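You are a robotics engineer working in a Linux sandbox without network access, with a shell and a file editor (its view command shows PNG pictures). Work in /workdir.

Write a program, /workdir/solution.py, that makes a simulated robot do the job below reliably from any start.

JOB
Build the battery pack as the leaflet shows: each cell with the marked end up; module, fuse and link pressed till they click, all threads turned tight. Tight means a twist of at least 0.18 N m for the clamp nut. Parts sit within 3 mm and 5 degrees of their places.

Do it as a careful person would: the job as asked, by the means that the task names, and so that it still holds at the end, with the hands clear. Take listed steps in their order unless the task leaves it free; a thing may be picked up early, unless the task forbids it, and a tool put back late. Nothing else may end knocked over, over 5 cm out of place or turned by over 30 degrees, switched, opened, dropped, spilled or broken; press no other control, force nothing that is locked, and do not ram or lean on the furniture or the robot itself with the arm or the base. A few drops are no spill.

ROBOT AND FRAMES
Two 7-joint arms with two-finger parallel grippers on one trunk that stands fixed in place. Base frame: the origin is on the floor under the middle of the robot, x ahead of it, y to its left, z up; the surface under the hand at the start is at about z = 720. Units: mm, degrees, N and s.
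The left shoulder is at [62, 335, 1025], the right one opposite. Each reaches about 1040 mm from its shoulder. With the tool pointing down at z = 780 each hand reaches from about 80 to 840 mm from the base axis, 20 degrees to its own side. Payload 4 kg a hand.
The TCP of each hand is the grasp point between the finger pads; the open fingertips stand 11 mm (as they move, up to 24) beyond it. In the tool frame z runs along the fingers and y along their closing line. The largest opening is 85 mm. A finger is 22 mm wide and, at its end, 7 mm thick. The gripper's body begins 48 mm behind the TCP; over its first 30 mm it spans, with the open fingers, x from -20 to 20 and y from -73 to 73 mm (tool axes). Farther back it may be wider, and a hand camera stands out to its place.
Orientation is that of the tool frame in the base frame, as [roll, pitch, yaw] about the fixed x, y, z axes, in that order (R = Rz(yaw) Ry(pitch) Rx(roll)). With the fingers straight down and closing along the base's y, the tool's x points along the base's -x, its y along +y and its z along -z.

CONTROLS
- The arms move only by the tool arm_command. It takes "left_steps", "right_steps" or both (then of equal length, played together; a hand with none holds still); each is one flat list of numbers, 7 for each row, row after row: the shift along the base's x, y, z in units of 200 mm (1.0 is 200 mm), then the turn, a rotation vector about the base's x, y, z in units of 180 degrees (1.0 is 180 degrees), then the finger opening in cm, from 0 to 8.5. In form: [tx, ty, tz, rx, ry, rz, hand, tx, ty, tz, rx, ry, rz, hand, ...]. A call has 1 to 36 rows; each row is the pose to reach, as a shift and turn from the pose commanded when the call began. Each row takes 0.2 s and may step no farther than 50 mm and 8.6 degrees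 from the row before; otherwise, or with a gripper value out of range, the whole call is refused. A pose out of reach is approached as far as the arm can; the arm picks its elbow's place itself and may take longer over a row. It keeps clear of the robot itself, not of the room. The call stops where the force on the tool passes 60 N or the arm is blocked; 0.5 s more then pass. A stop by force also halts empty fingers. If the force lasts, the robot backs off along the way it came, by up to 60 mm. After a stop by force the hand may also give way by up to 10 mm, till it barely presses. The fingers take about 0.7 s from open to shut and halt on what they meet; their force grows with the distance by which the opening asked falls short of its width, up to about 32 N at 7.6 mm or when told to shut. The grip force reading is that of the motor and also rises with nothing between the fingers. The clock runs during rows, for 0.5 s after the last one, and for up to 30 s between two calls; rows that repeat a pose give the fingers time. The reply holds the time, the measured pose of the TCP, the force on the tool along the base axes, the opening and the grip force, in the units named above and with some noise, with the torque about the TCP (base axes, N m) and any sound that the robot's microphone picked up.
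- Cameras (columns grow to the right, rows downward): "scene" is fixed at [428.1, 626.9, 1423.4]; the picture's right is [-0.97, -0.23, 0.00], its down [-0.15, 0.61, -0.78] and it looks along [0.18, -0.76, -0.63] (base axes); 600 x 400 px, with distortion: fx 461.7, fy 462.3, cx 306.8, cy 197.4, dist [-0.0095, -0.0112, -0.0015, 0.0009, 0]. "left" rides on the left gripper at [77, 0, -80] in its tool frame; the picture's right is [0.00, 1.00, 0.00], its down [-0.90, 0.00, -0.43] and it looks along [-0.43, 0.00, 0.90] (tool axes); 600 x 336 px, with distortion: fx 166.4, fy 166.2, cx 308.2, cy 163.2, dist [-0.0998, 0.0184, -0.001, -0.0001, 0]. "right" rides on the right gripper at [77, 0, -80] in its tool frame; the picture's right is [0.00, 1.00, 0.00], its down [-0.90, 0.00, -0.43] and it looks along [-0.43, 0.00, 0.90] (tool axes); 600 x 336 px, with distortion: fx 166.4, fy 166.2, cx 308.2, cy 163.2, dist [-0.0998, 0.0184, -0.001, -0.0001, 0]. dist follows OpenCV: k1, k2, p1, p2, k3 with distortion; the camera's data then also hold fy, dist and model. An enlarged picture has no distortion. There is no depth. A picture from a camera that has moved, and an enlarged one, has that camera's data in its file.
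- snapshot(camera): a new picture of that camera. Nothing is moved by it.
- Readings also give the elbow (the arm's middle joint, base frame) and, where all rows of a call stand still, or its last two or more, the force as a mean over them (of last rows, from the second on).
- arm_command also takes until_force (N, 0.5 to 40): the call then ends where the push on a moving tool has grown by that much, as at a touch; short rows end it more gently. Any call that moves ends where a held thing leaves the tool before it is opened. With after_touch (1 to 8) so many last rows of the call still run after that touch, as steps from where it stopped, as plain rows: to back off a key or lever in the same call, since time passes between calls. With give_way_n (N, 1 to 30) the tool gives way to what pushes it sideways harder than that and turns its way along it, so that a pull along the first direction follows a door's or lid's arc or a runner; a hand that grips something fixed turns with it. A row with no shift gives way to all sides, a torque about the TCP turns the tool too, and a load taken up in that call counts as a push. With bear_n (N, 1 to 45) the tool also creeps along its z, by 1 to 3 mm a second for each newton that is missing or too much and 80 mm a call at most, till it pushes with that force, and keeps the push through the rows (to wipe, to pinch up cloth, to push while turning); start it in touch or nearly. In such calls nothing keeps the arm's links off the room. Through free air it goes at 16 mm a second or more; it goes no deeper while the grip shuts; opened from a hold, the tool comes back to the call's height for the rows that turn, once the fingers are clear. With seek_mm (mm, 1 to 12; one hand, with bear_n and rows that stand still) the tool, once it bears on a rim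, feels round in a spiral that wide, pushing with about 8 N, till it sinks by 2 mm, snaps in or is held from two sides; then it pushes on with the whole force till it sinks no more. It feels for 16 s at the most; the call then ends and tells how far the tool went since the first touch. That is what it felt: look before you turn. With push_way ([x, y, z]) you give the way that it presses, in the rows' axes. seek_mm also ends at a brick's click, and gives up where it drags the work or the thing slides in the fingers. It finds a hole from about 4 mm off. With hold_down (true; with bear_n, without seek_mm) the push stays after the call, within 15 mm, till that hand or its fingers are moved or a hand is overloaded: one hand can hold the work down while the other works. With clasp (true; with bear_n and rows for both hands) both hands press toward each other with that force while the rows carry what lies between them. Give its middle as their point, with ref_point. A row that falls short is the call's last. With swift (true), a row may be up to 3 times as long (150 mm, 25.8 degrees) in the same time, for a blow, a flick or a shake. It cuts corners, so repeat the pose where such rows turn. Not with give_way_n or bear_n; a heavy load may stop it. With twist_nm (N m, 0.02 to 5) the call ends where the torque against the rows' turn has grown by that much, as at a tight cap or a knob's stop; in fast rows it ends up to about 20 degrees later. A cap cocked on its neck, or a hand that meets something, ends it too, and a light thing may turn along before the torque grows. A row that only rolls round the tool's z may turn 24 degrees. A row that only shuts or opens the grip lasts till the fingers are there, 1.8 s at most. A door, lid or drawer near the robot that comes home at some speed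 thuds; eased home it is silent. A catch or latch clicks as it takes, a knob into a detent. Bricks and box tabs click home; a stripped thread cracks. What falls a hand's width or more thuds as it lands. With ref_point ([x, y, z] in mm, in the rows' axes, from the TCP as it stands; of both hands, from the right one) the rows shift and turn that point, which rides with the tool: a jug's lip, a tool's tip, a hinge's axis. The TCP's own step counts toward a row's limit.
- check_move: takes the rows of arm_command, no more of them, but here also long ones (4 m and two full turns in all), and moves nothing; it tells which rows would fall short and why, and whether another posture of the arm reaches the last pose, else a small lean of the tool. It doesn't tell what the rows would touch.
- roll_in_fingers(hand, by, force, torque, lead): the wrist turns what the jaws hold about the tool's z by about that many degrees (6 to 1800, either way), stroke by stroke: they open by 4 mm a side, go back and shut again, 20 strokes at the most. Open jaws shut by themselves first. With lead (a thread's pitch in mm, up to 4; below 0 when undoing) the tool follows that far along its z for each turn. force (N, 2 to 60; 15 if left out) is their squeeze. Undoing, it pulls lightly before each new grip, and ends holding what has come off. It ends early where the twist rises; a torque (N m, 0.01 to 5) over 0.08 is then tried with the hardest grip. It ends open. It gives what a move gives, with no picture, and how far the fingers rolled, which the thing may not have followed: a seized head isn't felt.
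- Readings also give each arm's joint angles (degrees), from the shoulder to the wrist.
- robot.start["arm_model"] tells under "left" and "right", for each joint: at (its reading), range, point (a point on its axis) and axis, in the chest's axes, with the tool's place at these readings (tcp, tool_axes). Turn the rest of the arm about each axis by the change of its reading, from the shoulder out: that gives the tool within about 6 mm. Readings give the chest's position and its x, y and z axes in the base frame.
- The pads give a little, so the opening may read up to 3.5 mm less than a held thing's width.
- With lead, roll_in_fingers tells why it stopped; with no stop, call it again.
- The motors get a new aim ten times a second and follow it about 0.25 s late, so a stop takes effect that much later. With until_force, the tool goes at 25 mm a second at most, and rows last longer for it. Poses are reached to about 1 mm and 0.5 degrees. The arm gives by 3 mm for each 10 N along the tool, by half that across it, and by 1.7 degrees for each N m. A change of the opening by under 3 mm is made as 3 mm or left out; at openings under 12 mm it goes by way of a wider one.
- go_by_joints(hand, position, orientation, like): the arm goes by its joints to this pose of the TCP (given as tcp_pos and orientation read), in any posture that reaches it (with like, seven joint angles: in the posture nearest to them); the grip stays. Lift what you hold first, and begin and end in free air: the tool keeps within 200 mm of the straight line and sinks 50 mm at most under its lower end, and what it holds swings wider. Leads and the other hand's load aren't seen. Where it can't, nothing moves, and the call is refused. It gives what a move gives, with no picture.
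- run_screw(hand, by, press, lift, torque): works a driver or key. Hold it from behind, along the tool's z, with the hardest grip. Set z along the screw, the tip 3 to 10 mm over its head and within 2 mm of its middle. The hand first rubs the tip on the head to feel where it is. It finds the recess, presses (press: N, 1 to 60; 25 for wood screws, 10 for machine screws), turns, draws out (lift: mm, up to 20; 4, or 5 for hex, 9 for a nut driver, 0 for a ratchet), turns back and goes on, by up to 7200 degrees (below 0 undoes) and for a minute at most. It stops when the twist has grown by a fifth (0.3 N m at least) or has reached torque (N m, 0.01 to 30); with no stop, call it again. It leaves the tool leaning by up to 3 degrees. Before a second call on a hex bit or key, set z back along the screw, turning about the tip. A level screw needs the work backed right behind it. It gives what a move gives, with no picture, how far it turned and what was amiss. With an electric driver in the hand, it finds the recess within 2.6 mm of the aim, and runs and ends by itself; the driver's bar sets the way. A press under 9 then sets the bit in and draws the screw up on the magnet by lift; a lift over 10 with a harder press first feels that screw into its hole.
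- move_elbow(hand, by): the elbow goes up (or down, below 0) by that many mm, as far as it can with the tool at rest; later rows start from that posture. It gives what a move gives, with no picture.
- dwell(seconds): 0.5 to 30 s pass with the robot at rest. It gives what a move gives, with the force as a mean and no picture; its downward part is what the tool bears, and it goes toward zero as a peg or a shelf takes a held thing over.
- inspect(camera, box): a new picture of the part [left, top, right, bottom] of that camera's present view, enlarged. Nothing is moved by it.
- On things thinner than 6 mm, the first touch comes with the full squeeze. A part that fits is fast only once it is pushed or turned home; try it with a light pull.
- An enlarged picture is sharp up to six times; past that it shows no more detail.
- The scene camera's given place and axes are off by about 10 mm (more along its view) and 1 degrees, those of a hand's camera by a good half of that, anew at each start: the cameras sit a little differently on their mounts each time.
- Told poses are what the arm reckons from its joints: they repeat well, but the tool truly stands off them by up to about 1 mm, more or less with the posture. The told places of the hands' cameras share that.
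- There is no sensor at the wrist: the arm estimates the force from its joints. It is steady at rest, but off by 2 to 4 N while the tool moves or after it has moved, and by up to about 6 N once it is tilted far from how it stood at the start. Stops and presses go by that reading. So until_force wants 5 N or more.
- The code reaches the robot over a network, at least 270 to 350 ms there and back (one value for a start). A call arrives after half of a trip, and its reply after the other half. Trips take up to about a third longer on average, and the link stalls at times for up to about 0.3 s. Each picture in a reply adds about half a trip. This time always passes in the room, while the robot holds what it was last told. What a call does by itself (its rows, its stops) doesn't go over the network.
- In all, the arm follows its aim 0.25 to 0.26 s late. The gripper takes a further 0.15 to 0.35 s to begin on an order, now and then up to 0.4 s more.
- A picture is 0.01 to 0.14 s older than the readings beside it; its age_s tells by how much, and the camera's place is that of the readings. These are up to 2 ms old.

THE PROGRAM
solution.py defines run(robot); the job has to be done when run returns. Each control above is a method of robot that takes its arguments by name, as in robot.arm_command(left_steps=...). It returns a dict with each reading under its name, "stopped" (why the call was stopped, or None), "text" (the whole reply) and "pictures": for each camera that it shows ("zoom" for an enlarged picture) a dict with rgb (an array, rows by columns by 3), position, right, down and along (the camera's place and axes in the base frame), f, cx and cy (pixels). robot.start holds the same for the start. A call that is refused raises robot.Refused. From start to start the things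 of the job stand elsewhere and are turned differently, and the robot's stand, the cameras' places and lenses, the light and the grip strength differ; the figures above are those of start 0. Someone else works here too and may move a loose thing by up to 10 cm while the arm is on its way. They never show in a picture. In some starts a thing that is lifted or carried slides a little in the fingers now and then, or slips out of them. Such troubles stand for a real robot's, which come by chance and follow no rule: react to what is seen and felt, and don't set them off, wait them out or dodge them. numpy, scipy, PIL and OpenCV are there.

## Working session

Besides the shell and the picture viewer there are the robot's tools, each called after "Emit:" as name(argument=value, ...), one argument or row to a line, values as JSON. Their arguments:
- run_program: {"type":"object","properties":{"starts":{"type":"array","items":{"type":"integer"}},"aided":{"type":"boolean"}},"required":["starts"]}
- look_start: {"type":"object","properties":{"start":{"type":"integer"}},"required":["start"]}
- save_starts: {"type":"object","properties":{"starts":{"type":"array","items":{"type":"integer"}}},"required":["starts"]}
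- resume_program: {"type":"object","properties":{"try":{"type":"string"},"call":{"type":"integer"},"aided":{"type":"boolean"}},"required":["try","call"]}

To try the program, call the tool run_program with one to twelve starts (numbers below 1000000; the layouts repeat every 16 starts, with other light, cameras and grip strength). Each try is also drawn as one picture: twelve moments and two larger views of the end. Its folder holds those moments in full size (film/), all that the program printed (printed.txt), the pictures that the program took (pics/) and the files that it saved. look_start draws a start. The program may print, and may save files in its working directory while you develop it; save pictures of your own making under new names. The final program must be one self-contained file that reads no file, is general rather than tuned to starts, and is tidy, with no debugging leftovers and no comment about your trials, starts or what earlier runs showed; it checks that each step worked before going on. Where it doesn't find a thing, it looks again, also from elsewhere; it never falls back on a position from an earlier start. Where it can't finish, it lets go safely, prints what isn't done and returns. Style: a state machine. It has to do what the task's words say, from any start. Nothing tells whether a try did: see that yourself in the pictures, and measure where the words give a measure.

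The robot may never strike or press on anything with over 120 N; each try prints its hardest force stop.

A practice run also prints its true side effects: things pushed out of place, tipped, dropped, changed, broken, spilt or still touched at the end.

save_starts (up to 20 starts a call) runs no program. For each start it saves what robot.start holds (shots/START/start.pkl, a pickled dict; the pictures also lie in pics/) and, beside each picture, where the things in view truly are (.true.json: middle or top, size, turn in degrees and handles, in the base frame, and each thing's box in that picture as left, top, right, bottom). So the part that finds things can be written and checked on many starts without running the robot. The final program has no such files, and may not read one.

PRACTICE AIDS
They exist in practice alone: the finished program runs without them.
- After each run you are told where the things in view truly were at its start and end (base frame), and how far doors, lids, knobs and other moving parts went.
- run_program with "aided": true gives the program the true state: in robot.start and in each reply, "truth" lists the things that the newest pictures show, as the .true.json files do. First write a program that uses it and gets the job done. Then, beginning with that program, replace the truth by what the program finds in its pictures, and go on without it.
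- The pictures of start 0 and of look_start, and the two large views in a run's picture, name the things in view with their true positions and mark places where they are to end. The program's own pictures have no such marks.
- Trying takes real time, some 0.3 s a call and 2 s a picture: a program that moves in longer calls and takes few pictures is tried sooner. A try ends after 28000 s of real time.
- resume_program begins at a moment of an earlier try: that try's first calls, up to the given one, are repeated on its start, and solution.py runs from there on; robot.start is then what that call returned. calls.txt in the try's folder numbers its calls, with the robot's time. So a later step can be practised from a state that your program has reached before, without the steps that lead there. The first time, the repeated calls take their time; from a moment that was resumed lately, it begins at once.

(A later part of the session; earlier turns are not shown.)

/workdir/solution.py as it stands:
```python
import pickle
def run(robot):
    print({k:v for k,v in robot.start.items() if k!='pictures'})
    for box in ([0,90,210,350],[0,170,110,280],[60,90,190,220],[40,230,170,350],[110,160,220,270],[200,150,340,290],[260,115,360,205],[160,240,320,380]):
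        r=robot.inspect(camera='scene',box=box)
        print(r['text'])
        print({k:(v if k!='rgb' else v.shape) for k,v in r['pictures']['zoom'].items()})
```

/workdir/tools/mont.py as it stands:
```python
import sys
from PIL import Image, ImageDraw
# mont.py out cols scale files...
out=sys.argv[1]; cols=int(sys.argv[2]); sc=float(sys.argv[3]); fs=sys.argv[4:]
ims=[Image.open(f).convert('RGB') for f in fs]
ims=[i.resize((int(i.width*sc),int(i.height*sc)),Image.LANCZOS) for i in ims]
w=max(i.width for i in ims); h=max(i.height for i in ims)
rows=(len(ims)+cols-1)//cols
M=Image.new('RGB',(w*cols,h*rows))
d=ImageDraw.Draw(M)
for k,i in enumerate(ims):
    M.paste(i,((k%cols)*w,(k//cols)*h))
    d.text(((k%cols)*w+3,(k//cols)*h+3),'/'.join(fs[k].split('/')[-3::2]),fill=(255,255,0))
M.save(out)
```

View /workdir/v/a.png

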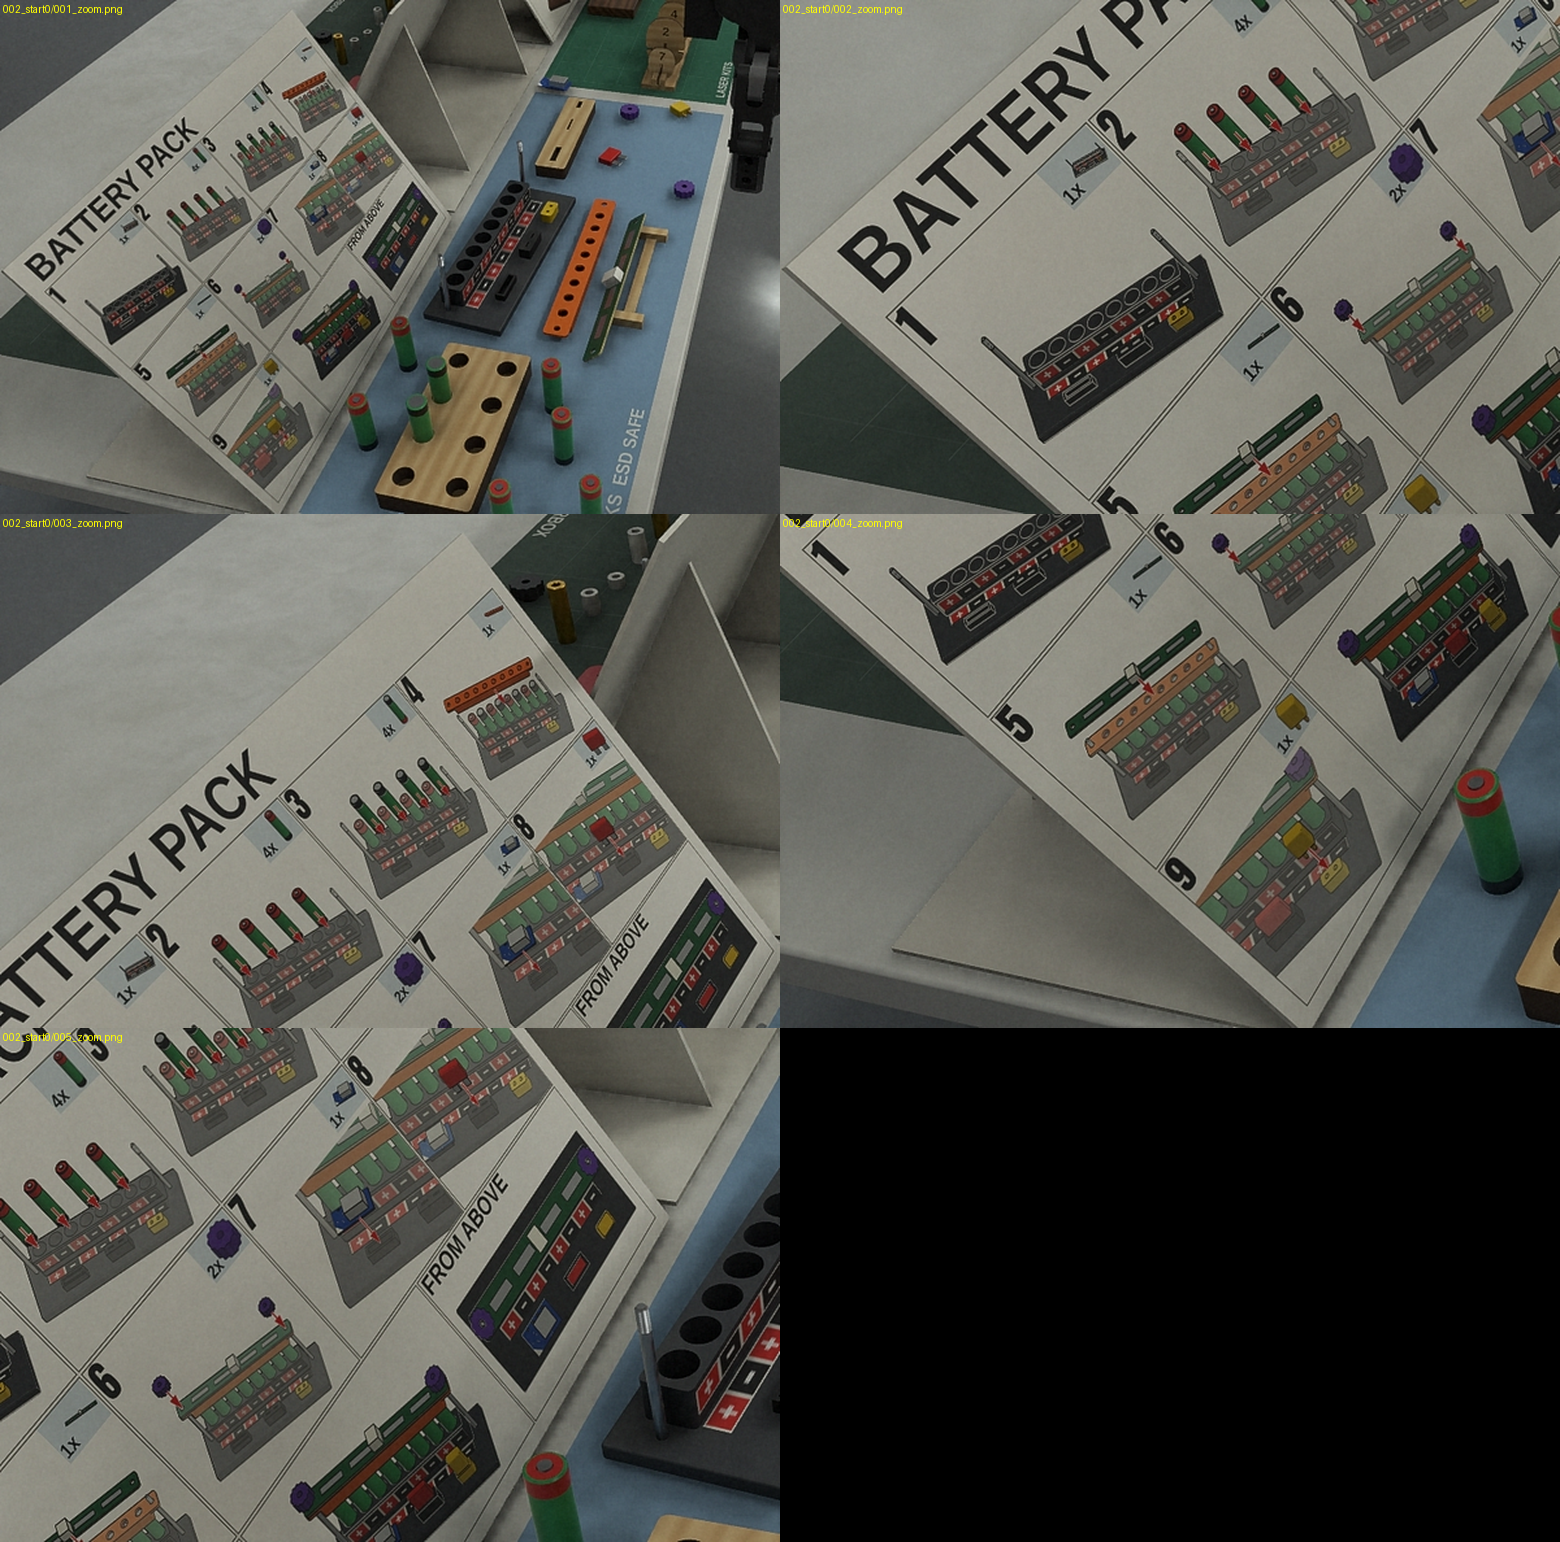

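View /workdir/v/b.png

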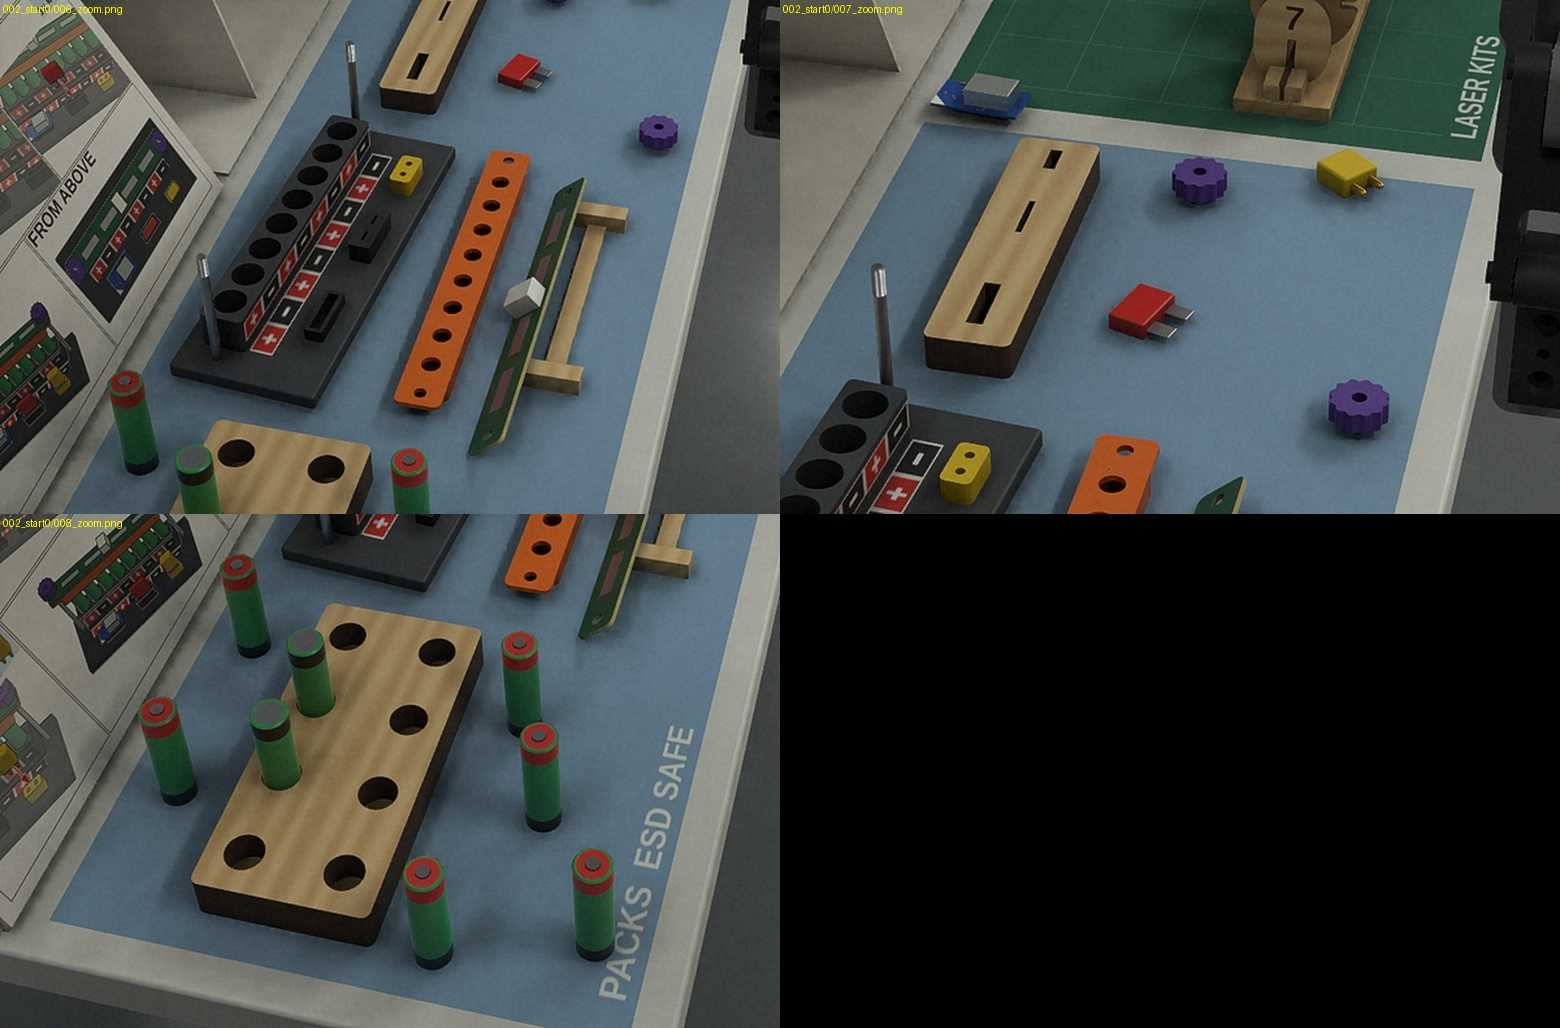

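```bash
cd /workdir; python3 - <<'E'
import json,pickle
for s in range(16):
    th={}
    for c in ('scene','left','right'):
        for t in json.load(open(f'shots/{s}/pics/000_{c}.true.json'))['things']:
            th[(t['name'],tuple(t['centre']))]=t
    st=pickle.load(open(f'shots/{s}/start.pkl','rb'))
    print('==',s,len(th),st['left_tcp_pos'],st['right_tcp_pos'],st['chest position'],st['pictures']['scene']['position'],st['pictures']['scene']['along'])
    cells=[]
    for t in th.values():
        if t['name']=='pack cell': cells.append('(%d,%d,%d t%d)'%(*t['centre'],t['tilt']))
        else: print('   ',t['name'],[int(x) for x in t['centre']],int(t['yaw']),'t',t['tilt'],t['foot_top_z'], t['size'] if s==0 else '')
    print('    ',' '.join(cells))
E
python3 tools/mont.py v/a.png 3 1 shots/{0,1,2,3,4,5,6,7,8}/pics/000_scene.png;python3 tools/mont.py v/b.png 3 1 shots/{9,10,11,12,13,14,15}/pics/000_scene.png
```

```text
== 0 16 [450.5, 91.7, 1058.5] [482.0, -251.4, 1041.1] [-0.0, 0.1, 1024.8] [ 428.1  626.9 1423.4] [ 0.1795 -0.7565 -0.6289]
    pack cradle [727, -100, 765] -95 t 0 [720.0, 811.0] [240.0, 90.0, 91.0]
    cell clamp [635, -100, 726] -90 t 0 [720.0, 733.0] [232.0, 27.0, 13.0]
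    contact strip [593, -80, 733] 90 t 42 [718.0, 748.0] [232.0, 26.0, 17.0]
    clamp nut [545, -262, 727] -126 t 0 [720.0, 735.0] [26.0, 26.0, 15.0]
    clamp nut [649, -423, 727] -107 t 0 [720.0, 735.0] [26.0, 26.0, 15.0]
    guard module [774, -475, 729] 175 t 0 [720.0, 738.0] [46.0, 24.0, 18.0]
    pack fuse [648, -316, 724] 73 t 90 [720.0, 729.0] [29.0, 9.0, 30.0]
    arming link [578, -448, 726] 50 t 90 [720.0, 732.0] [22.0, 12.0, 31.0]
     (618,236,752 t0) (771,178,752 t0) (546,215,752 t0) (715,173,758 t180) (613,99,752 t0) (715,127,758 t180) (588,152,752 t0) (772,80,752 t0)
== 1 16 [440.6, 130.2, 1069.1] [418.1, -192.1, 1085.5] [-0.0, -0.1, 1024.9] [ 189.5  520.2 1486.8] [ 0.4865 -0.5407 -0.6863]
    pack cradle [697, -71, 765] -88 t 0 [720.0, 811.0] 
    cell clamp [585, -50, 726] -90 t 0 [720.0, 733.0] 
    contact strip [542, 14, 738] 105 t 1 [728.0, 748.0] 
    clamp nut [722, -289, 727] 66 t 0 [720.0, 735.0] 
    clamp nut [496, -230, 727] -17 t 0 [720.0, 735.0] 
    guard module [587, -384, 729] 176 t 0 [720.0, 738.0] 
    pack fuse [598, -206, 724] -23 t 90 [720.0, 729.0] 
    arming link [491, -164, 726] 31 t 90 [720.0, 732.0] 
     (526,252,752 t0) (719,263,752 t0) (494,183,752 t0) (665,223,758 t180) (538,159,752 t0) (665,177,758 t180) (542,-205,752 t0) (715,158,752 t0)
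== 2 16 [503.8, 204.0, 1053.5] [489.1, -238.1, 1070.5] [-0.1, 0.0, 1024.8] [ 249.8  930.1 1679. ] [ 0.2594 -0.7005 -0.6649]
    pack cradle [740, 0, 765] -90 t 0 [720.0, 811.0] 
    cell clamp [650, -5, 726] -95 t 0 [720.0, 733.0] 
    contact strip [547, 7, 738] -86 t 0 [729.0, 746.0] 
    clamp nut [626, -210, 727] -107 t 0 [720.0, 735.0] 
    clamp nut [533, -215, 727] 153 t 0 [720.0, 735.0] 
    guard module [628, -338, 729] -96 t 0 [720.0, 738.0] 
    pack fuse [702, -377, 724] -12 t 90 [720.0, 729.0] 
    arming link [765, -219, 726] 128 t 90 [720.0, 732.0] 
     (635,364,752 t0) (775,344,752 t0) (561,203,752 t0) (715,273,758 t180) (603,262,752 t0) (715,227,758 t180) (568,160,752 t0) (773,165,752 t0)
== 3 16 [438.6, 137.4, 1051.6] [505.2, -278.0, 987.9] [0.1, 0.1, 1024.9] [ 368.6  506.4 1515.1] [ 0.2658 -0.6367 -0.7238]
    pack cradle [667, -118, 765] -94 t 0 [720.0, 811.0] 
    cell clamp [585, -100, 726] -90 t 0 [720.0, 733.0] 
    contact strip [514, -54, 738] 77 t 0 [729.0, 746.0] 
    clamp nut [538, -366, 727] 120 t 0 [720.0, 735.0] 
    clamp nut [732, -376, 727] 13 t 0 [720.0, 735.0] 
    guard module [517, -296, 729] -166 t 0 [720.0, 738.0] 
    pack fuse [580, -298, 724] 38 t 90 [720.0, 729.0] 
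    arming link [716, -488, 726] 43 t 90 [720.0, 732.0] 
     (515,192,752 t0) (720,234,752 t0) (615,173,758 t0) (665,173,758 t180) (560,204,752 t0) (665,127,758 t180) (599,39,752 t0) (729,66,752 t0)
== 4 16 [522.0, 151.8, 1021.4] [475.5, -263.5, 1064.6] [-0.0, 0.1, 1024.7] [ 221.   534.6 1512. ] [ 0.5053 -0.4777 -0.7187]
    pack cradle [745, -1, 765] -91 t 0 [720.0, 811.0] 
    cell clamp [638, -4, 726] -89 t 0 [720.0, 733.0] 
    contact strip [579, -6, 738] -111 t 1 [729.0, 747.0] 
    clamp nut [592, -296, 727] 87 t 0 [720.0, 735.0] 
    clamp nut [608, -234, 727] 50 t 0 [720.0, 735.0] 
    guard module [735, -429, 729] -82 t 0 [720.0, 738.0] 
    pack fuse [551, -205, 724] 128 t 90 [720.0, 729.0] 
    arming link [701, -427, 726] 91 t 90 [720.0, 732.0] 
     (540,303,752 t0) (771,337,752 t0) (585,274,752 t0) (710,276,758 t180) (549,175,752 t0) (711,230,758 t180) (608,182,752 t0) (774,187,752 t0)
== 5 16 [430.3, 161.2, 1073.6] [480.4, -254.3, 1004.4] [-0.1, 0.2, 1024.8] [ 302.5  641.9 1322.3] [ 0.3237 -0.7835 -0.5305]
    pack cradle [730, -120, 765] -92 t 0 [720.0, 811.0] 
    cell clamp [635, -100, 726] -90 t 0 [720.0, 733.0] 
    contact strip [594, -105, 738] 79 t 1 [729.0, 747.0] 
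    clamp nut [666, -376, 727] -127 t 0 [720.0, 735.0] 
    clamp nut [511, -99, 727] -130 t 0 [720.0, 735.0] 
    guard module [539, -393, 729] -80 t 0 [720.0, 738.0] 
    pack fuse [596, -314, 724] 71 t 90 [720.0, 729.0] 
    arming link [633, -261, 726] 109 t 90 [720.0, 732.0] 
     (610,246,752 t0) (772,192,752 t0) (542,169,752 t0) (715,173,758 t180) (597,120,752 t0) (715,127,758 t180) (554,113,752 t0) (776,41,752 t0)
== 6 16 [456.6, 293.7, 1047.6] [445.0, -115.1, 1075.8] [0.0, -0.1, 1024.8] [ 453.7  836.4 1379.6] [ 0.1711 -0.7774 -0.6054]
    pack cradle [731, 85, 765] -89 t 0 [720.0, 811.0] 
    cell clamp [635, 100, 726] -90 t 0 [720.0, 733.0] 
    contact strip [569, 113, 734] -116 t 5 [717.0, 750.0] 
    clamp nut [759, -270, 727] 168 t 0 [720.0, 735.0] 
    clamp nut [642, -124, 727] 84 t 0 [720.0, 735.0] 
    guard module [616, -57, 729] 38 t 0 [720.0, 738.0] 
    pack fuse [554, -58, 724] -21 t 90 [720.0, 729.0] 
    arming link [594, -194, 726] 25 t 90 [720.0, 732.0] 
     (559,329,752 t0) (776,438,752 t0) (581,419,752 t0) (711,353,758 t180) (602,317,752 t0) (710,307,758 t180) (547,258,752 t0) (778,244,752 t0)
== 7 16 [424.7, 176.9, 1069.4] [495.1, -223.2, 994.7] [0.1, 0.1, 1024.7] [ 386.   607.2 1497.2] [ 0.2802 -0.6245 -0.7291]
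    pack cradle [744, -9, 765] -94 t 0 [720.0, 811.0] 
    cell clamp [659, -32, 726] -90 t 0 [720.0, 733.0] 
    contact strip [570, 32, 739] -73 t 14 [723.0, 755.0] 
    clamp nut [646, -351, 727] 134 t 0 [720.0, 735.0] 
    clamp nut [623, -259, 727] 149 t 0 [720.0, 735.0] 
    guard module [622, -197, 729] 3 t 0 [720.0, 738.0] 
    pack fuse [553, -219, 724] -42 t 90 [720.0, 729.0] 
    arming link [597, -120, 726] 55 t 90 [720.0, 732.0] 
     (596,329,752 t0) (770,339,752 t0) (563,245,752 t0) (714,275,758 t180) (666,226,758 t0) (716,229,758 t180) (604,199,752 t0) (779,168,752 t0)
== 8 16 [451.3, 88.6, 1033.8] [528.2, -360.6, 994.3] [0.0, 0.1, 1024.8] [ 381.1 -191.3 1760.8] [ 0.3104  0.1469 -0.9392]
    pack cradle [731, -66, 765] -94 t 0 [720.0, 811.0] 
    cell clamp [635, -50, 726] -90 t 0 [720.0, 733.0] 
    contact strip [544, -245, 728] -81 t 0 [720.0, 737.0] 
    clamp nut [517, 4, 727] -50 t 0 [720.0, 735.0] 
    clamp nut [660, -365, 727] 93 t 0 [720.0, 735.0] 
    guard module [771, -323, 729] -164 t 0 [720.0, 738.0] 
    pack fuse [651, -239, 724] -102 t 90 [720.0, 729.0] 
    arming link [723, -428, 726] -166 t 90 [720.0, 732.0] 
     (532,197,752 t0) (786,285,752 t0) (606,108,752 t0) (715,223,758 t180) (559,121,752 t0) (715,177,758 t180) (598,200,752 t0) (778,84,752 t0)
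== 9 16 [510.8, 184.8, 1002.8] [501.2, -210.7, 1019.4] [0.0, 0.1, 1024.8] [ 358.6  750.3 1414.8] [ 0.1989 -0.7577 -0.6215]
    pack cradle [690, -20, 765] -95 t 0 [720.0, 811.0] 
    cell clamp [597, 15, 726] -92 t 0 [720.0, 733.0] 
    contact strip [501, -39, 737] -82 t 6 [717.0, 757.0] 
    clamp nut [614, -183, 727] 79 t 0 [720.0, 735.0] 
    clamp nut [544, -283, 727] -96 t 0 [720.0, 735.0] 
    guard module [708, -376, 729] -153 t 0 [720.0, 738.0] 
    pack fuse [600, -257, 724] 46 t 90 [720.0, 729.0] 
    arming link [725, -188, 726] 154 t 90 [720.0, 732.0] 
     (506,336,752 t0) (704,365,752 t0) (491,243,752 t0) (665,273,758 t180) (615,227,758 t0) (665,227,758 t180) (530,180,752 t0) (675,143,752 t0)
== 10 16 [474.4, 265.0, 1001.4] [487.4, -240.0, 997.2] [0.1, -0.0, 1024.6] [ 341.8  748.1 1318.2] [ 0.361  -0.7558 -0.5464]
    pack cradle [733, 40, 765] -94 t 0 [720.0, 811.0] 
    cell clamp [631, -1, 726] 82 t 0 [720.0, 733.0] 
    contact strip [619, -7, 738] -100 t 2 [729.0, 747.0] 
    clamp nut [671, -200, 727] 85 t 0 [720.0, 735.0] 
    clamp nut [776, -230, 727] -102 t 0 [720.0, 735.0] 
    guard module [527, -162, 729] 60 t 0 [720.0, 738.0] 
    pack fuse [620, -161, 724] -129 t 90 [720.0, 729.0] 
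    arming link [631, -304, 726] 171 t 90 [720.0, 732.0] 
     (575,354,752 t0) (743,394,752 t0) (618,324,752 t0) (715,323,758 t180) (588,224,752 t0) (715,277,758 t180) (633,171,752 t0) (772,256,752 t0)
== 11 16 [510.4, 186.0, 1003.3] [495.0, -296.6, 998.7] [0.0, 0.2, 1024.9] [-162.2 1020.8 1869.1] [ 0.4515 -0.6268 -0.635 ]
    pack cradle [685, -115, 765] -91 t 0 [720.0, 811.0] 
    cell clamp [593, -156, 726] -82 t 0 [720.0, 733.0] 
    contact strip [544, -134, 734] -86 t 24 [717.0, 751.0] 
    clamp nut [494, -429, 727] -172 t 0 [720.0, 735.0] 
    clamp nut [514, 29, 727] -12 t 0 [720.0, 735.0] 
    guard module [478, -268, 729] -78 t 0 [720.0, 738.0] 
    pack fuse [585, -385, 724] 52 t 90 [720.0, 729.0] 
    arming link [595, -448, 726] -29 t 90 [720.0, 732.0] 
     (492,239,752 t0) (714,145,752 t0) (503,158,752 t0) (665,173,758 t180) (541,129,752 t0) (665,127,758 t180) (585,18,752 t0) (710,49,752 t0)
== 12 16 [425.0, 175.2, 1096.1] [483.6, -249.2, 1068.7] [-0.3, -0.2, 1024.7] [ 212.9  576.  1412.7] [ 0.4289 -0.6473 -0.6301]
    pack cradle [726, -61, 765] -89 t 0 [720.0, 811.0] 
    cell clamp [642, -78, 726] -92 t 0 [720.0, 733.0] 
    contact strip [574, -57, 738] -100 t 0 [729.0, 746.0] 
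    clamp nut [595, -362, 727] 153 t 0 [720.0, 735.0] 
    clamp nut [586, -298, 727] 37 t 0 [720.0, 735.0] 
    guard module [669, -312, 729] 9 t 0 [720.0, 738.0] 
    pack fuse [748, -462, 724] -29 t 90 [720.0, 729.0] 
    arming link [717, -401, 726] 136 t 90 [720.0, 732.0] 
     (552,284,752 t0) (593,262,752 t0) (596,221,752 t0) (715,223,758 t180) (620,156,752 t0) (715,177,758 t180) (591,107,752 t0) (773,91,752 t0)
== 13 16 [481.5, 252.3, 1082.2] [447.3, -107.3, 1032.3] [0.1, 0.0, 1024.9] [-160.1  861.4 1561.6] [ 0.6321 -0.5388 -0.5569]
    pack cradle [742, 93, 765] -90 t 0 [720.0, 811.0] 
    cell clamp [612, 101, 726] -95 t 0 [720.0, 733.0] 
    contact strip [573, 352, 728] 72 t 0 [720.0, 737.0] 
    clamp nut [565, -216, 727] -169 t 0 [720.0, 735.0] 
    clamp nut [625, -108, 727] 26 t 0 [720.0, 735.0] 
    guard module [567, 24, 729] 32 t 35 [714.0, 743.0] 
    pack fuse [757, -320, 724] -57 t 90 [720.0, 729.0] 
    arming link [639, -202, 726] -153 t 90 [720.0, 732.0] 
     (659,439,758 t0) (782,401,752 t0) (660,393,758 t0) (710,394,758 t180) (661,347,758 t0) (711,348,758 t180) (667,239,752 t0) (777,315,752 t0)
== 14 16 [496.9, 219.8, 1006.3] [418.1, -190.4, 1087.2] [0.0, 0.0, 1024.9] [ 260.2   56.2 1780.4] [ 0.2606 -0.0836 -0.9618]
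    pack cradle [690, 0, 765] -90 t 0 [720.0, 811.0] 
    cell clamp [597, 19, 726] -94 t 0 [720.0, 733.0] 
    contact strip [504, -16, 738] -89 t 0 [729.0, 746.0] 
    clamp nut [738, -162, 727] 2 t 0 [720.0, 735.0] 
    clamp nut [700, -406, 727] 102 t 0 [720.0, 735.0] 
    guard module [601, -265, 729] -34 t 0 [720.0, 738.0] 
    pack fuse [723, -259, 724] -101 t 90 [720.0, 729.0] 
    arming link [518, -172, 726] -44 t 90 [720.0, 732.0] 
     (489,292,752 t0) (713,323,752 t0) (497,250,752 t0) (665,273,758 t180) (510,202,752 t0) (665,227,758 t180) (527,155,752 t0) (717,183,752 t0)
== 15 16 [512.1, 181.3, 1019.8] [500.8, -210.7, 1028.8] [0.2, -0.2, 1024.7] [ 202.5  638.1 1405.2] [ 0.5002 -0.6299 -0.5941]
    pack cradle [744, -9, 765] -90 t 0 [720.0, 811.0] 
    cell clamp [635, 0, 726] -90 t 0 [720.0, 733.0] 
    contact strip [603, -76, 736] 112 t 15 [720.0, 753.0] 
    clamp nut [604, -253, 727] -99 t 0 [720.0, 735.0] 
    clamp nut [518, -108, 727] 8 t 0 [720.0, 735.0] 
    guard module [680, -365, 729] 68 t 0 [720.0, 738.0] 
    pack fuse [741, -380, 724] -163 t 90 [720.0, 729.0] 
    arming link [622, -341, 726] -28 t 90 [720.0, 732.0] 
     (542,183,752 t0) (775,255,752 t0) (659,295,758 t0) (709,292,758 t180) (538,272,752 t0) (706,246,758 t180) (596,239,752 t0) (697,149,752 t0)
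```

View /workdir/v/a.png

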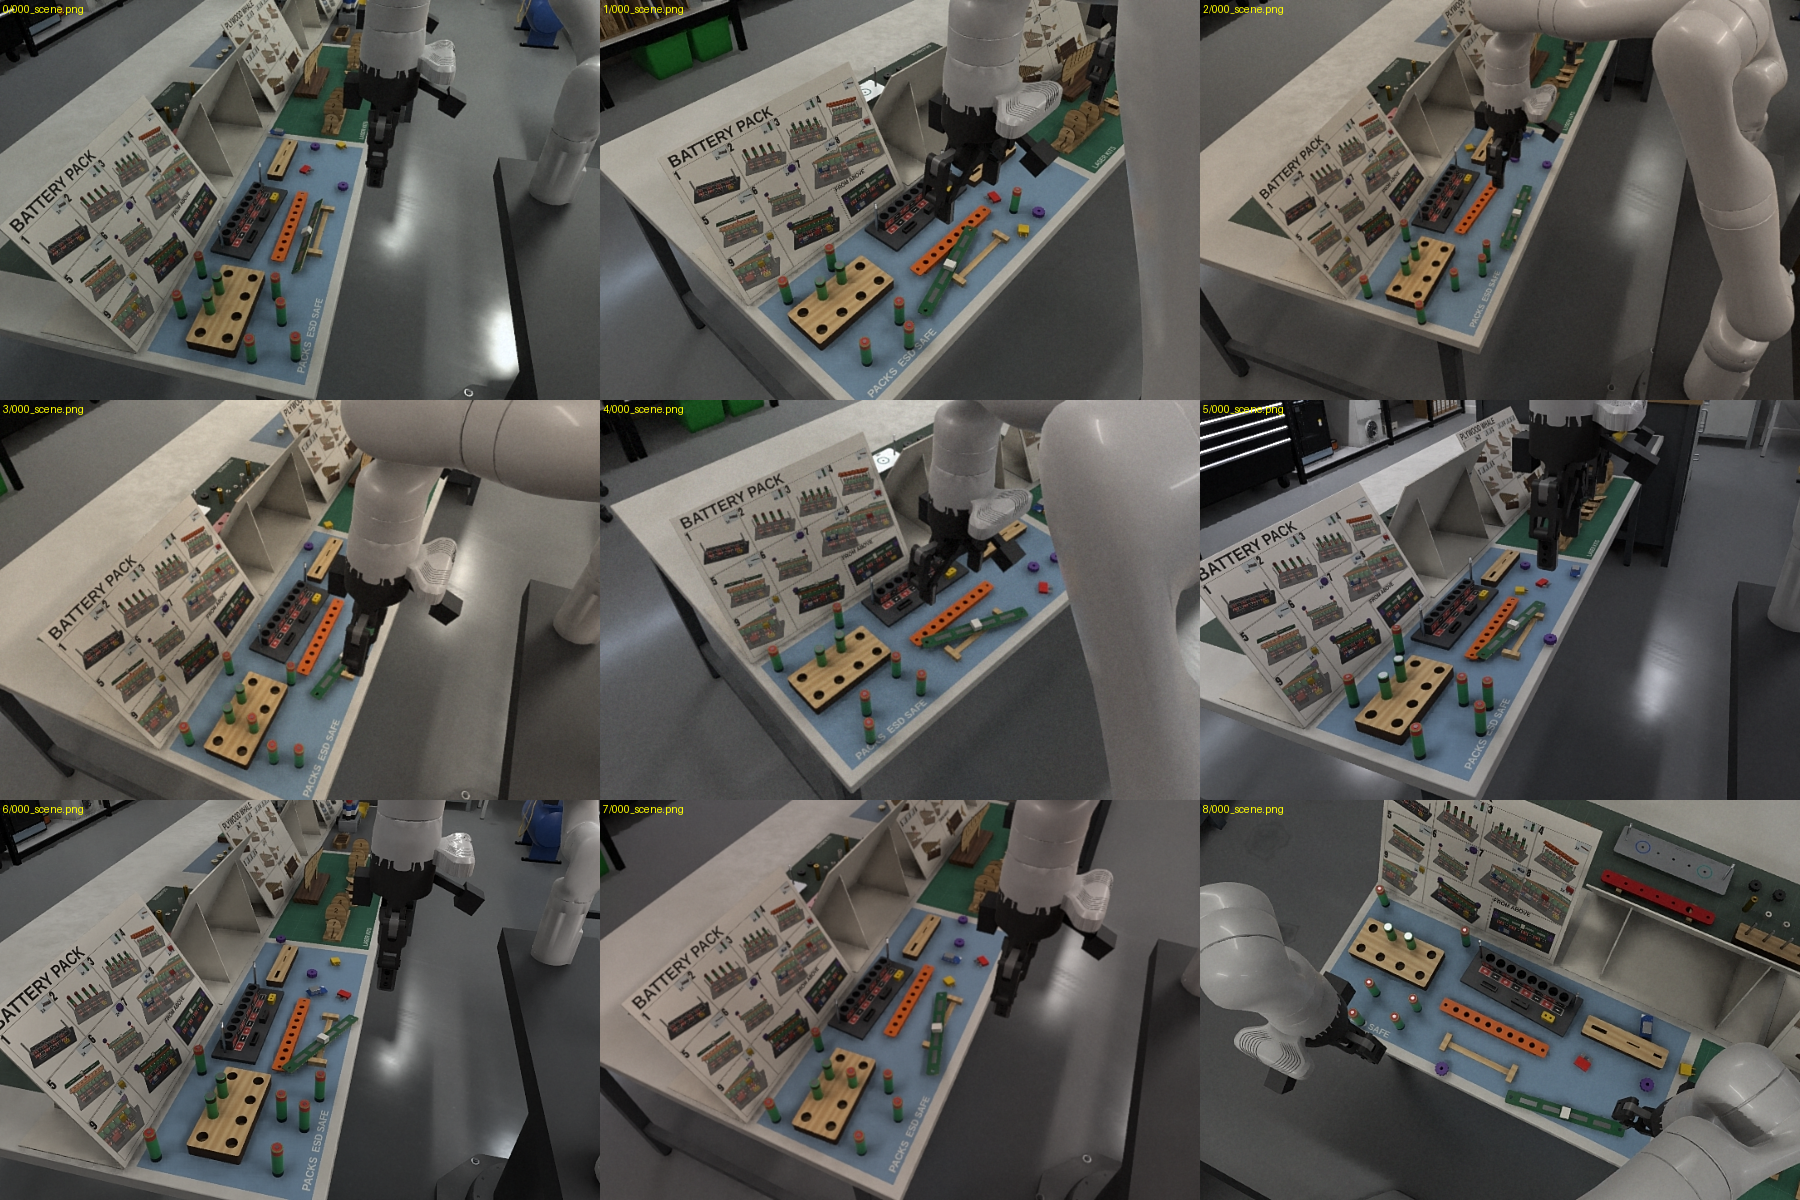

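View /workdir/v/b.png

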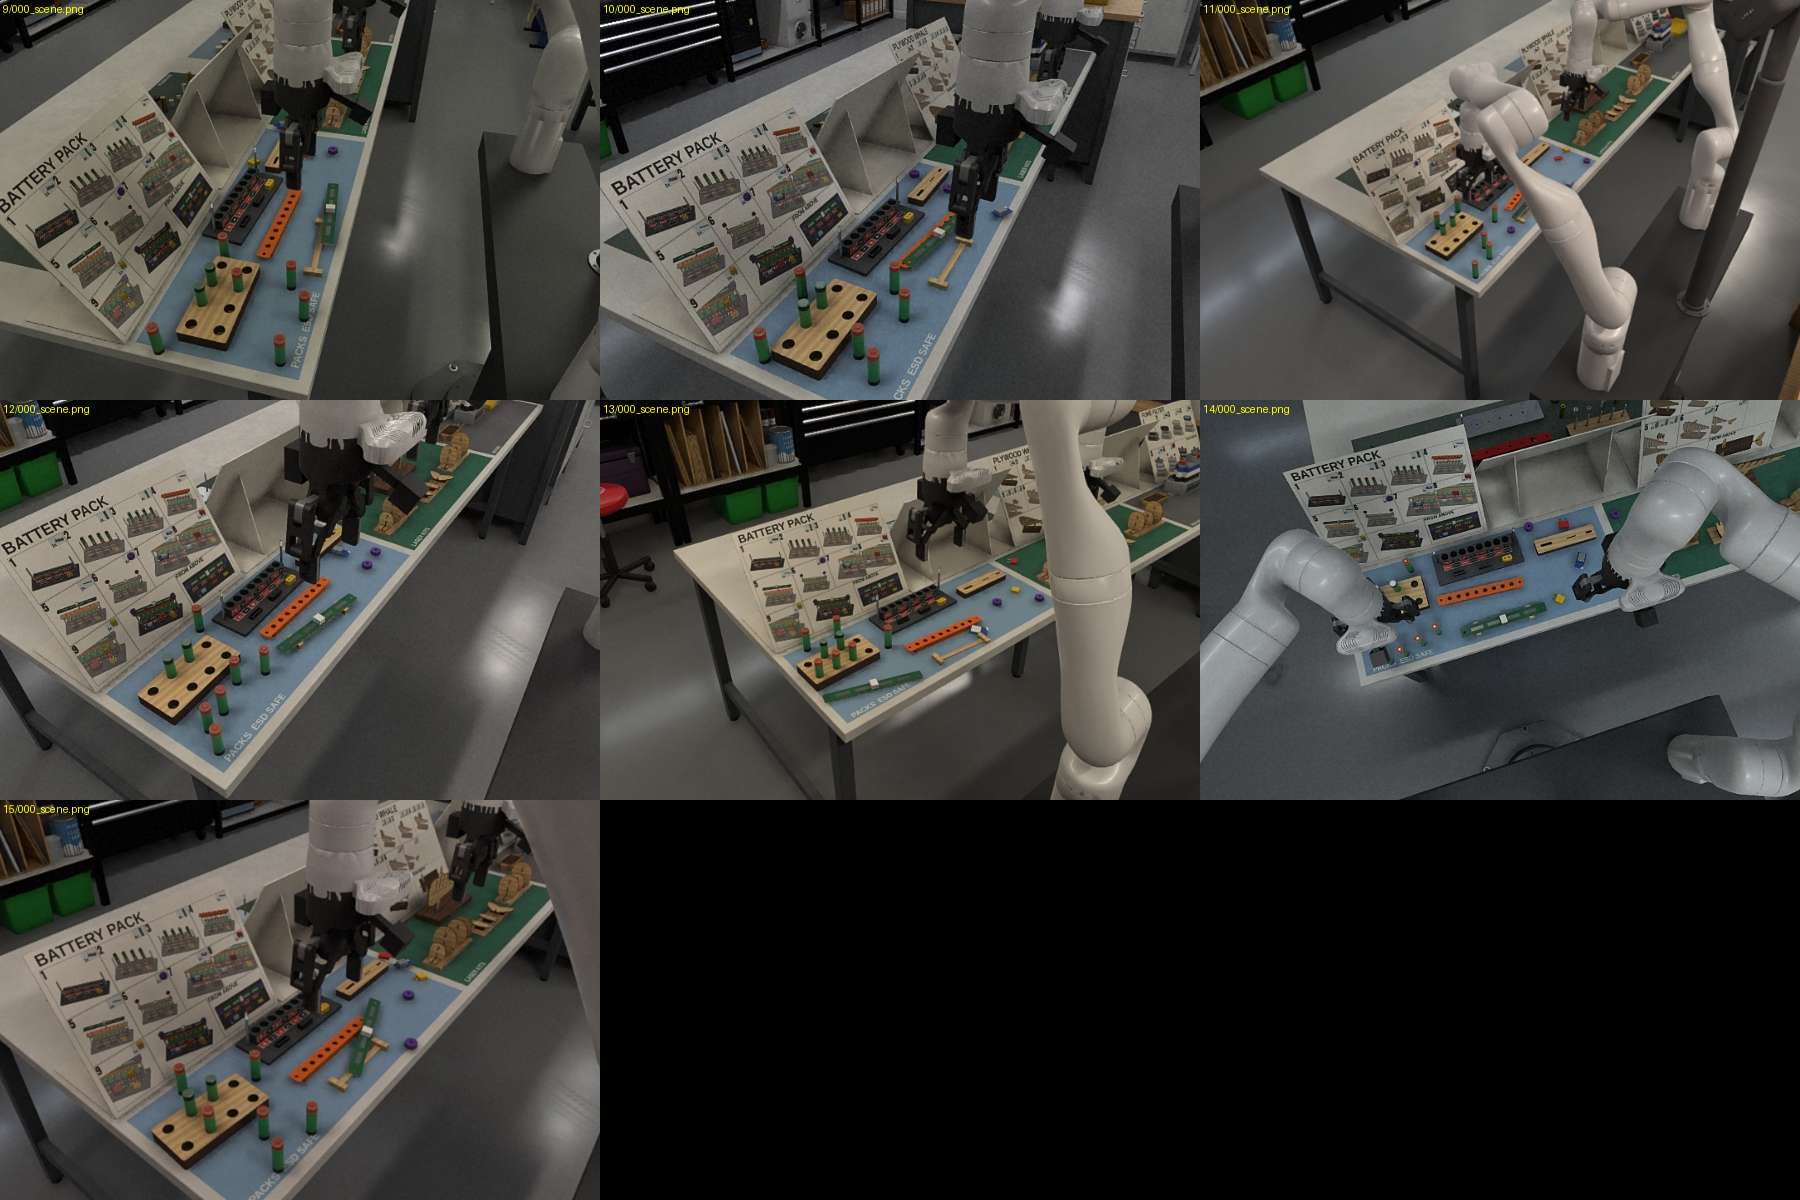

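```bash
cd /workdir
cat > tools/exp_base.py <<'E'
import numpy as np, time, pickle, os
from scipy.spatial.transform import Rotation as Rot
def Rz(a): return Rot.from_euler('z',a,degrees=True).as_matrix()
def Ry(a): return Rot.from_euler('y',a,degrees=True).as_matrix()
def Rx(a): return Rot.from_euler('x',a,degrees=True).as_matrix()
DOWN=np.diag([-1.,1.,-1.])
class X:
    def __init__(s,robot):
        s.r=robot; s.last=robot.start; s.w={h:min(8.5,robot.start[h+'_width']/10) for h in('left','right')}; s.n=0; s.log=[]
    def pose(s,h):
        return np.array(s.last[h+'_tcp_pos']),Rot.from_euler('xyz',s.last[h+'_orientation'],degrees=True).as_matrix()
    def rows(s,h,p,R,w=None,step=40,rs=7,hold=1):
        p0,R0=s.pose(h); p=np.array(p,float)
        if w is not None: s.w[h]=w/10
        rv=Rot.from_matrix(R@R0.T).as_rotvec(degrees=True)
        n=max(1,int(np.ceil(max(np.linalg.norm(p-p0)/step,np.linalg.norm(rv)/rs))))
        out=[]
        for i in list(range(1,n+1))+[n]*hold:
            out+=list((p-p0)*i/n/200)+list(rv*i/n/180)+[s.w[h]]
        return [float(v) for v in out]
    def go(s,h,p=None,R=None,w=None,step=40,rs=7,hold=1,**k):
        p0,R0=s.pose(h)
        p=p0 if p is None else p; R=R0 if R is None else R
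        t=time.time()
        rows=s.rows(h,p,R,w,step,rs,hold)
        r=s.r.arm_command(**{h+'_steps':rows[:36*7]},**k); s.last=r
        p1,R1=s.pose(h)
        print('go',h,np.round(p,1),'err',np.round(p1-p,1),'rot %.1f'%np.degrees(Rot.from_matrix(R1@R.T).magnitude()),'F',r[h+'_force'],'w',r[h+'_width'],r['stopped'],'t',r['time_s'],list(r.get('pictures',{})),'real %.1f'%(time.time()-t))
        if len(rows)>36*7 and not r['stopped']: return s.go(h,p,R,w,step,rs,hold,**k)
        return r
    def zoom(s,cam,box):
        t=time.time()
        r=s.r.inspect(camera=cam,box=[float(b) for b in box]); z=r['pictures']['zoom']
        print('zoom',len(s.log),r['text'],'real %.1f'%(time.time()-t))
        s.log.append(dict(cam=cam,box=box,pic=z,pose=s.pose(cam) if cam!='scene' else None))
        return z
    def zoom_at(s,cam,P,k):
        c=s.last['pictures'][cam] if cam in s.last.get('pictures',{}) else s.r.snapshot(camera=cam)['pictures'][cam]
        d=np.array(P)-c['position']; x=d@c['right']/(d@c['along']); y=d@c['down']/(d@c['along'])
        r2=x*x+y*y; g=1+c['dist'][0]*r2+c['dist'][1]*r2*r2
        u=c['cx']+c['f']*x*g; v=c['cy']+c['f']*y*g
        H,W=c['rgb'].shape[:2]
        return s.zoom(cam,[max(0,u-W/2/k),max(0,v-H/2/k),min(W,u+W/2/k),min(H,v+H/2/k)])
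    def save(s):
        pickle.dump(s.log,open('log.pkl','wb'))
    def thing(s,name,i=0):
        return [t for t in s.r.start['truth'] if t['name']==name][i]
E
cat > /tmp/e.py <<'E'
def run(robot):
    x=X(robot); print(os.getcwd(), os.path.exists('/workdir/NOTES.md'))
    r=robot.check_move(right_steps=x.rows('right',[750,-100,790],DOWN,step=100)); print(r['text'])
    r=robot.check_move(left_steps=x.rows('left',[750,-100,790],DOWN,step=100)); print(r['text'])
    r=x.go('left',[450,300,1050],DOWN); print(r['text']); print(r.keys())
    c=x.thing('pack cradle')['centre']
    for dy in (0,-70,70):
        x.go('right',[c[0]+10,c[1]+dy,850],Ry(-10)@DOWN)
        x.zoom_at('right',[c[0],c[1]+dy,740],3)
        x.zoom_at('right',[c[0]-20,c[1]+dy,735],6)
        if dy==0: x.zoom_at('right',[c[0],c[1]+dy,740],1.8)
    x.go('right',[c[0]-20,c[1],850],DOWN)
    for n in ('cell clamp','contact strip','clamp nut','guard module','pack fuse','arming link'):
        t=x.thing(n)['centre']
        x.go('right',[t[0]+(20 if t[0]<700 else -20),t[1],800],DOWN)
        x.zoom_at('right',t,6 if n[:2] not in('ce','co') else 2)
    x.save()
E
cat tools/exp_base.py /tmp/e.py > solution.py
```

```text
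(no output)
```

Emit:
run_program(
  starts=[0],
  aided=true,
)

```text
start 0: the program ran to its end; ended at 37 s after 39 calls; force stops 0; side effects: none; picture: runs/003_start0/film.png
truly, at the start (base frame, mm): pack cradle middle [727.0, -100.0, 765.0], turned -95.0 degrees; pack cell middle [618.0, 236.0, 752.0], turned 120.0 degrees; pack cell middle [771.0, 178.0, 752.0], turned -130.0 degrees; pack cell middle [546.0, 215.0, 752.0], turned -146.0 degrees; pack cell middle [715.0, 173.0, 758.0], turned -90.0 degrees; pack cell middle [613.0, 99.0, 752.0], turned 98.0 degrees; pack cell middle [715.0, 127.0, 758.0], turned -90.0 degrees; pack cell middle [588.0, 152.0, 752.0], turned -79.0 degrees; pack cell middle [772.0, 80.0, 752.0], turned 18.0 degrees; cell clamp middle [635.0, -100.0, 726.0], turned -90.0 degrees; contact strip middle [593.0, -80.0, 733.0], turned 90.0 degrees; clamp nut middle [545.0, -262.0, 727.0], turned -126.0 degrees; clamp nut middle [649.0, -423.0, 727.0], turned -107.0 degrees; guard module middle [774.0, -475.0, 729.0], turned 175.0 degrees; pack fuse middle [648.0, -316.0, 724.0], turned 73.0 degrees; arming link middle [578.0, -448.0, 726.0], turned 50.0 degrees
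truly, at the end (base frame, mm): pack cradle middle [727.0, -100.0, 765.0], turned -95.0 degrees; pack cell middle [618.0, 236.0, 752.0], turned 120.0 degrees; pack cell middle [771.0, 178.0, 752.0], turned -130.0 degrees; pack cell middle [546.0, 215.0, 752.0], turned -146.0 degrees; pack cell middle [715.0, 173.0, 758.0], turned -90.0 degrees; pack cell middle [613.0, 99.0, 752.0], turned 98.0 degrees; pack cell middle [715.0, 127.0, 758.0], turned -90.0 degrees; pack cell middle [588.0, 152.0, 752.0], turned -79.0 degrees; pack cell middle [772.0, 80.0, 752.0], turned 18.0 degrees; cell clamp middle [635.0, -100.0, 726.0], turned -90.0 degrees; contact strip middle [593.0, -80.0, 733.0], turned 90.0 degrees; clamp nut middle [545.0, -262.0, 727.0], turned -126.0 degrees; clamp nut middle [649.0, -423.0, 727.0], turned -107.0 degrees; guard module middle [774.0, -475.0, 729.0], turned 175.0 degrees; pack fuse middle [648.0, -316.0, 724.0], turned 73.0 degrees; arming link middle [578.0, -448.0, 726.0], turned 50.0 degrees
, -457.0, 1380.0]
left joints allow a turn about the tool's z of: [0.0, -360.0]
chest position: [-0.0, 0.1, 1024.8]
chest axes: [[1.0, 0.0, 0.0], [0.0, 1.0, 0.0], [0.0, 0.0, 1.0]]
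dict_keys(['stopped', 'text', 'time_s', 'left_tcp_pos', 'left_orientation', 'left_force', 'left_wrist_torque', 'left_width', 'left_grasp_force', 'left_joint angles', 'left_elbow', 'right_tcp_pos', 'right_orientation', 'right_force', 'right_wrist_torque', 'right_width', 'right_grasp_force', 'right_joint angles', 'right_elbow', "left joints allow a turn about the tool's z of", 'chest position', 'chest axes', 'truth', 'pictures'])
go right [ 737. -100.  850.] err [ 0.2 -0.2 -0.6] rot 0.1 F [0.5, -0.9, 0.0] w 85.2 None t 5.8 [] real 1.9
zoom 0 2.79 times; it has an f, cx and cy of its own real 0.6
zoom 1 5.68 times; it has an f, cx and cy of its own real 0.6
zoom 2 1.56 times; it has an f, cx and cy of its own real 0.6
go right [ 737. -170.  850.] err [-0.2  0.1  0.7] rot 0.1 F [-0.9, -0.7, 0.5] w 85.2 None t 10.2 [] real 1.0
zoom 3 2.79 times; it has an f, cx and cy of its own real 0.5
zoom 4 5.68 times; it has an f, cx and cy of its own real 0.5
go right [737. -30. 850.] err [-0.7  0.1 -0.7] rot 0.3 F [0.1, 0.0, 0.4] w 85.2 None t 14.1 [] real 1.3
zoom 5 2.79 times; it has an f, cx and cy of its own real 0.6
zoom 6 5.68 times; it has an f, cx and cy of its own real 0.5
go right [ 707. -100.  850.] err [ 0.8 -0.2  0.8] rot 0.2 F [-1.7, -0.5, -0.6] w 85.2 None t 17.6 [] real 1.2
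go right [ 655. -100.  800.] err [-0.8  0.3  0. ] rot 0.4 F [1.8, 0.7, -0.4] w 85.2 None t 19.2 [] real 1.1
zoom 7 1.77 times; it has an f, cx and cy of its own real 0.7
go right [613. -80. 800.] err [ 0.7  0.  -0.2] rot 0.4 F [1.2, 0.4, -1.4] w 85.2 None t 21.6 [] real 1.1
zoom 8 1.78 times; it has an f, cx and cy of its own real 0.7
go right [ 565. -262.  800.] err [ 0.1 -0.2  0.1] rot 0.2 F [-0.4, -0.5, 0.5] w 85.2 None t 24.6 [] real 1.4
zoom 9 5.83 times; it has an f, cx and cy of its own real 0.6
go right [ 754. -475.  800.] err [-0.8 -0.1  0. ] rot 0.3 F [-1.3, -0.8, 0.4] w 85.2 None t 30.1 [] real 3.0
zoom 10 5.81 times; it has an f, cx and cy of its own real 0.6
go right [ 668. -316.  800.] err [ 0.3  0.8 -0.3] rot 0.1 F [-1.8, 0.1, -1.7] w 85.2 None t 33.2 [] real 1.4
zoom 11 5.83 times; it has an f, cx and cy of its own real 0.6
go right [ 598. -448.  800.] err [ 0.1 -0.6  0.4] rot 0.2 F [0.7, -1.3, -1.5] w 85.2 None t 36.0 [] real 1.4
zoom 12 5.83 times; it has an f, cx and cy of its own real 0.6
```

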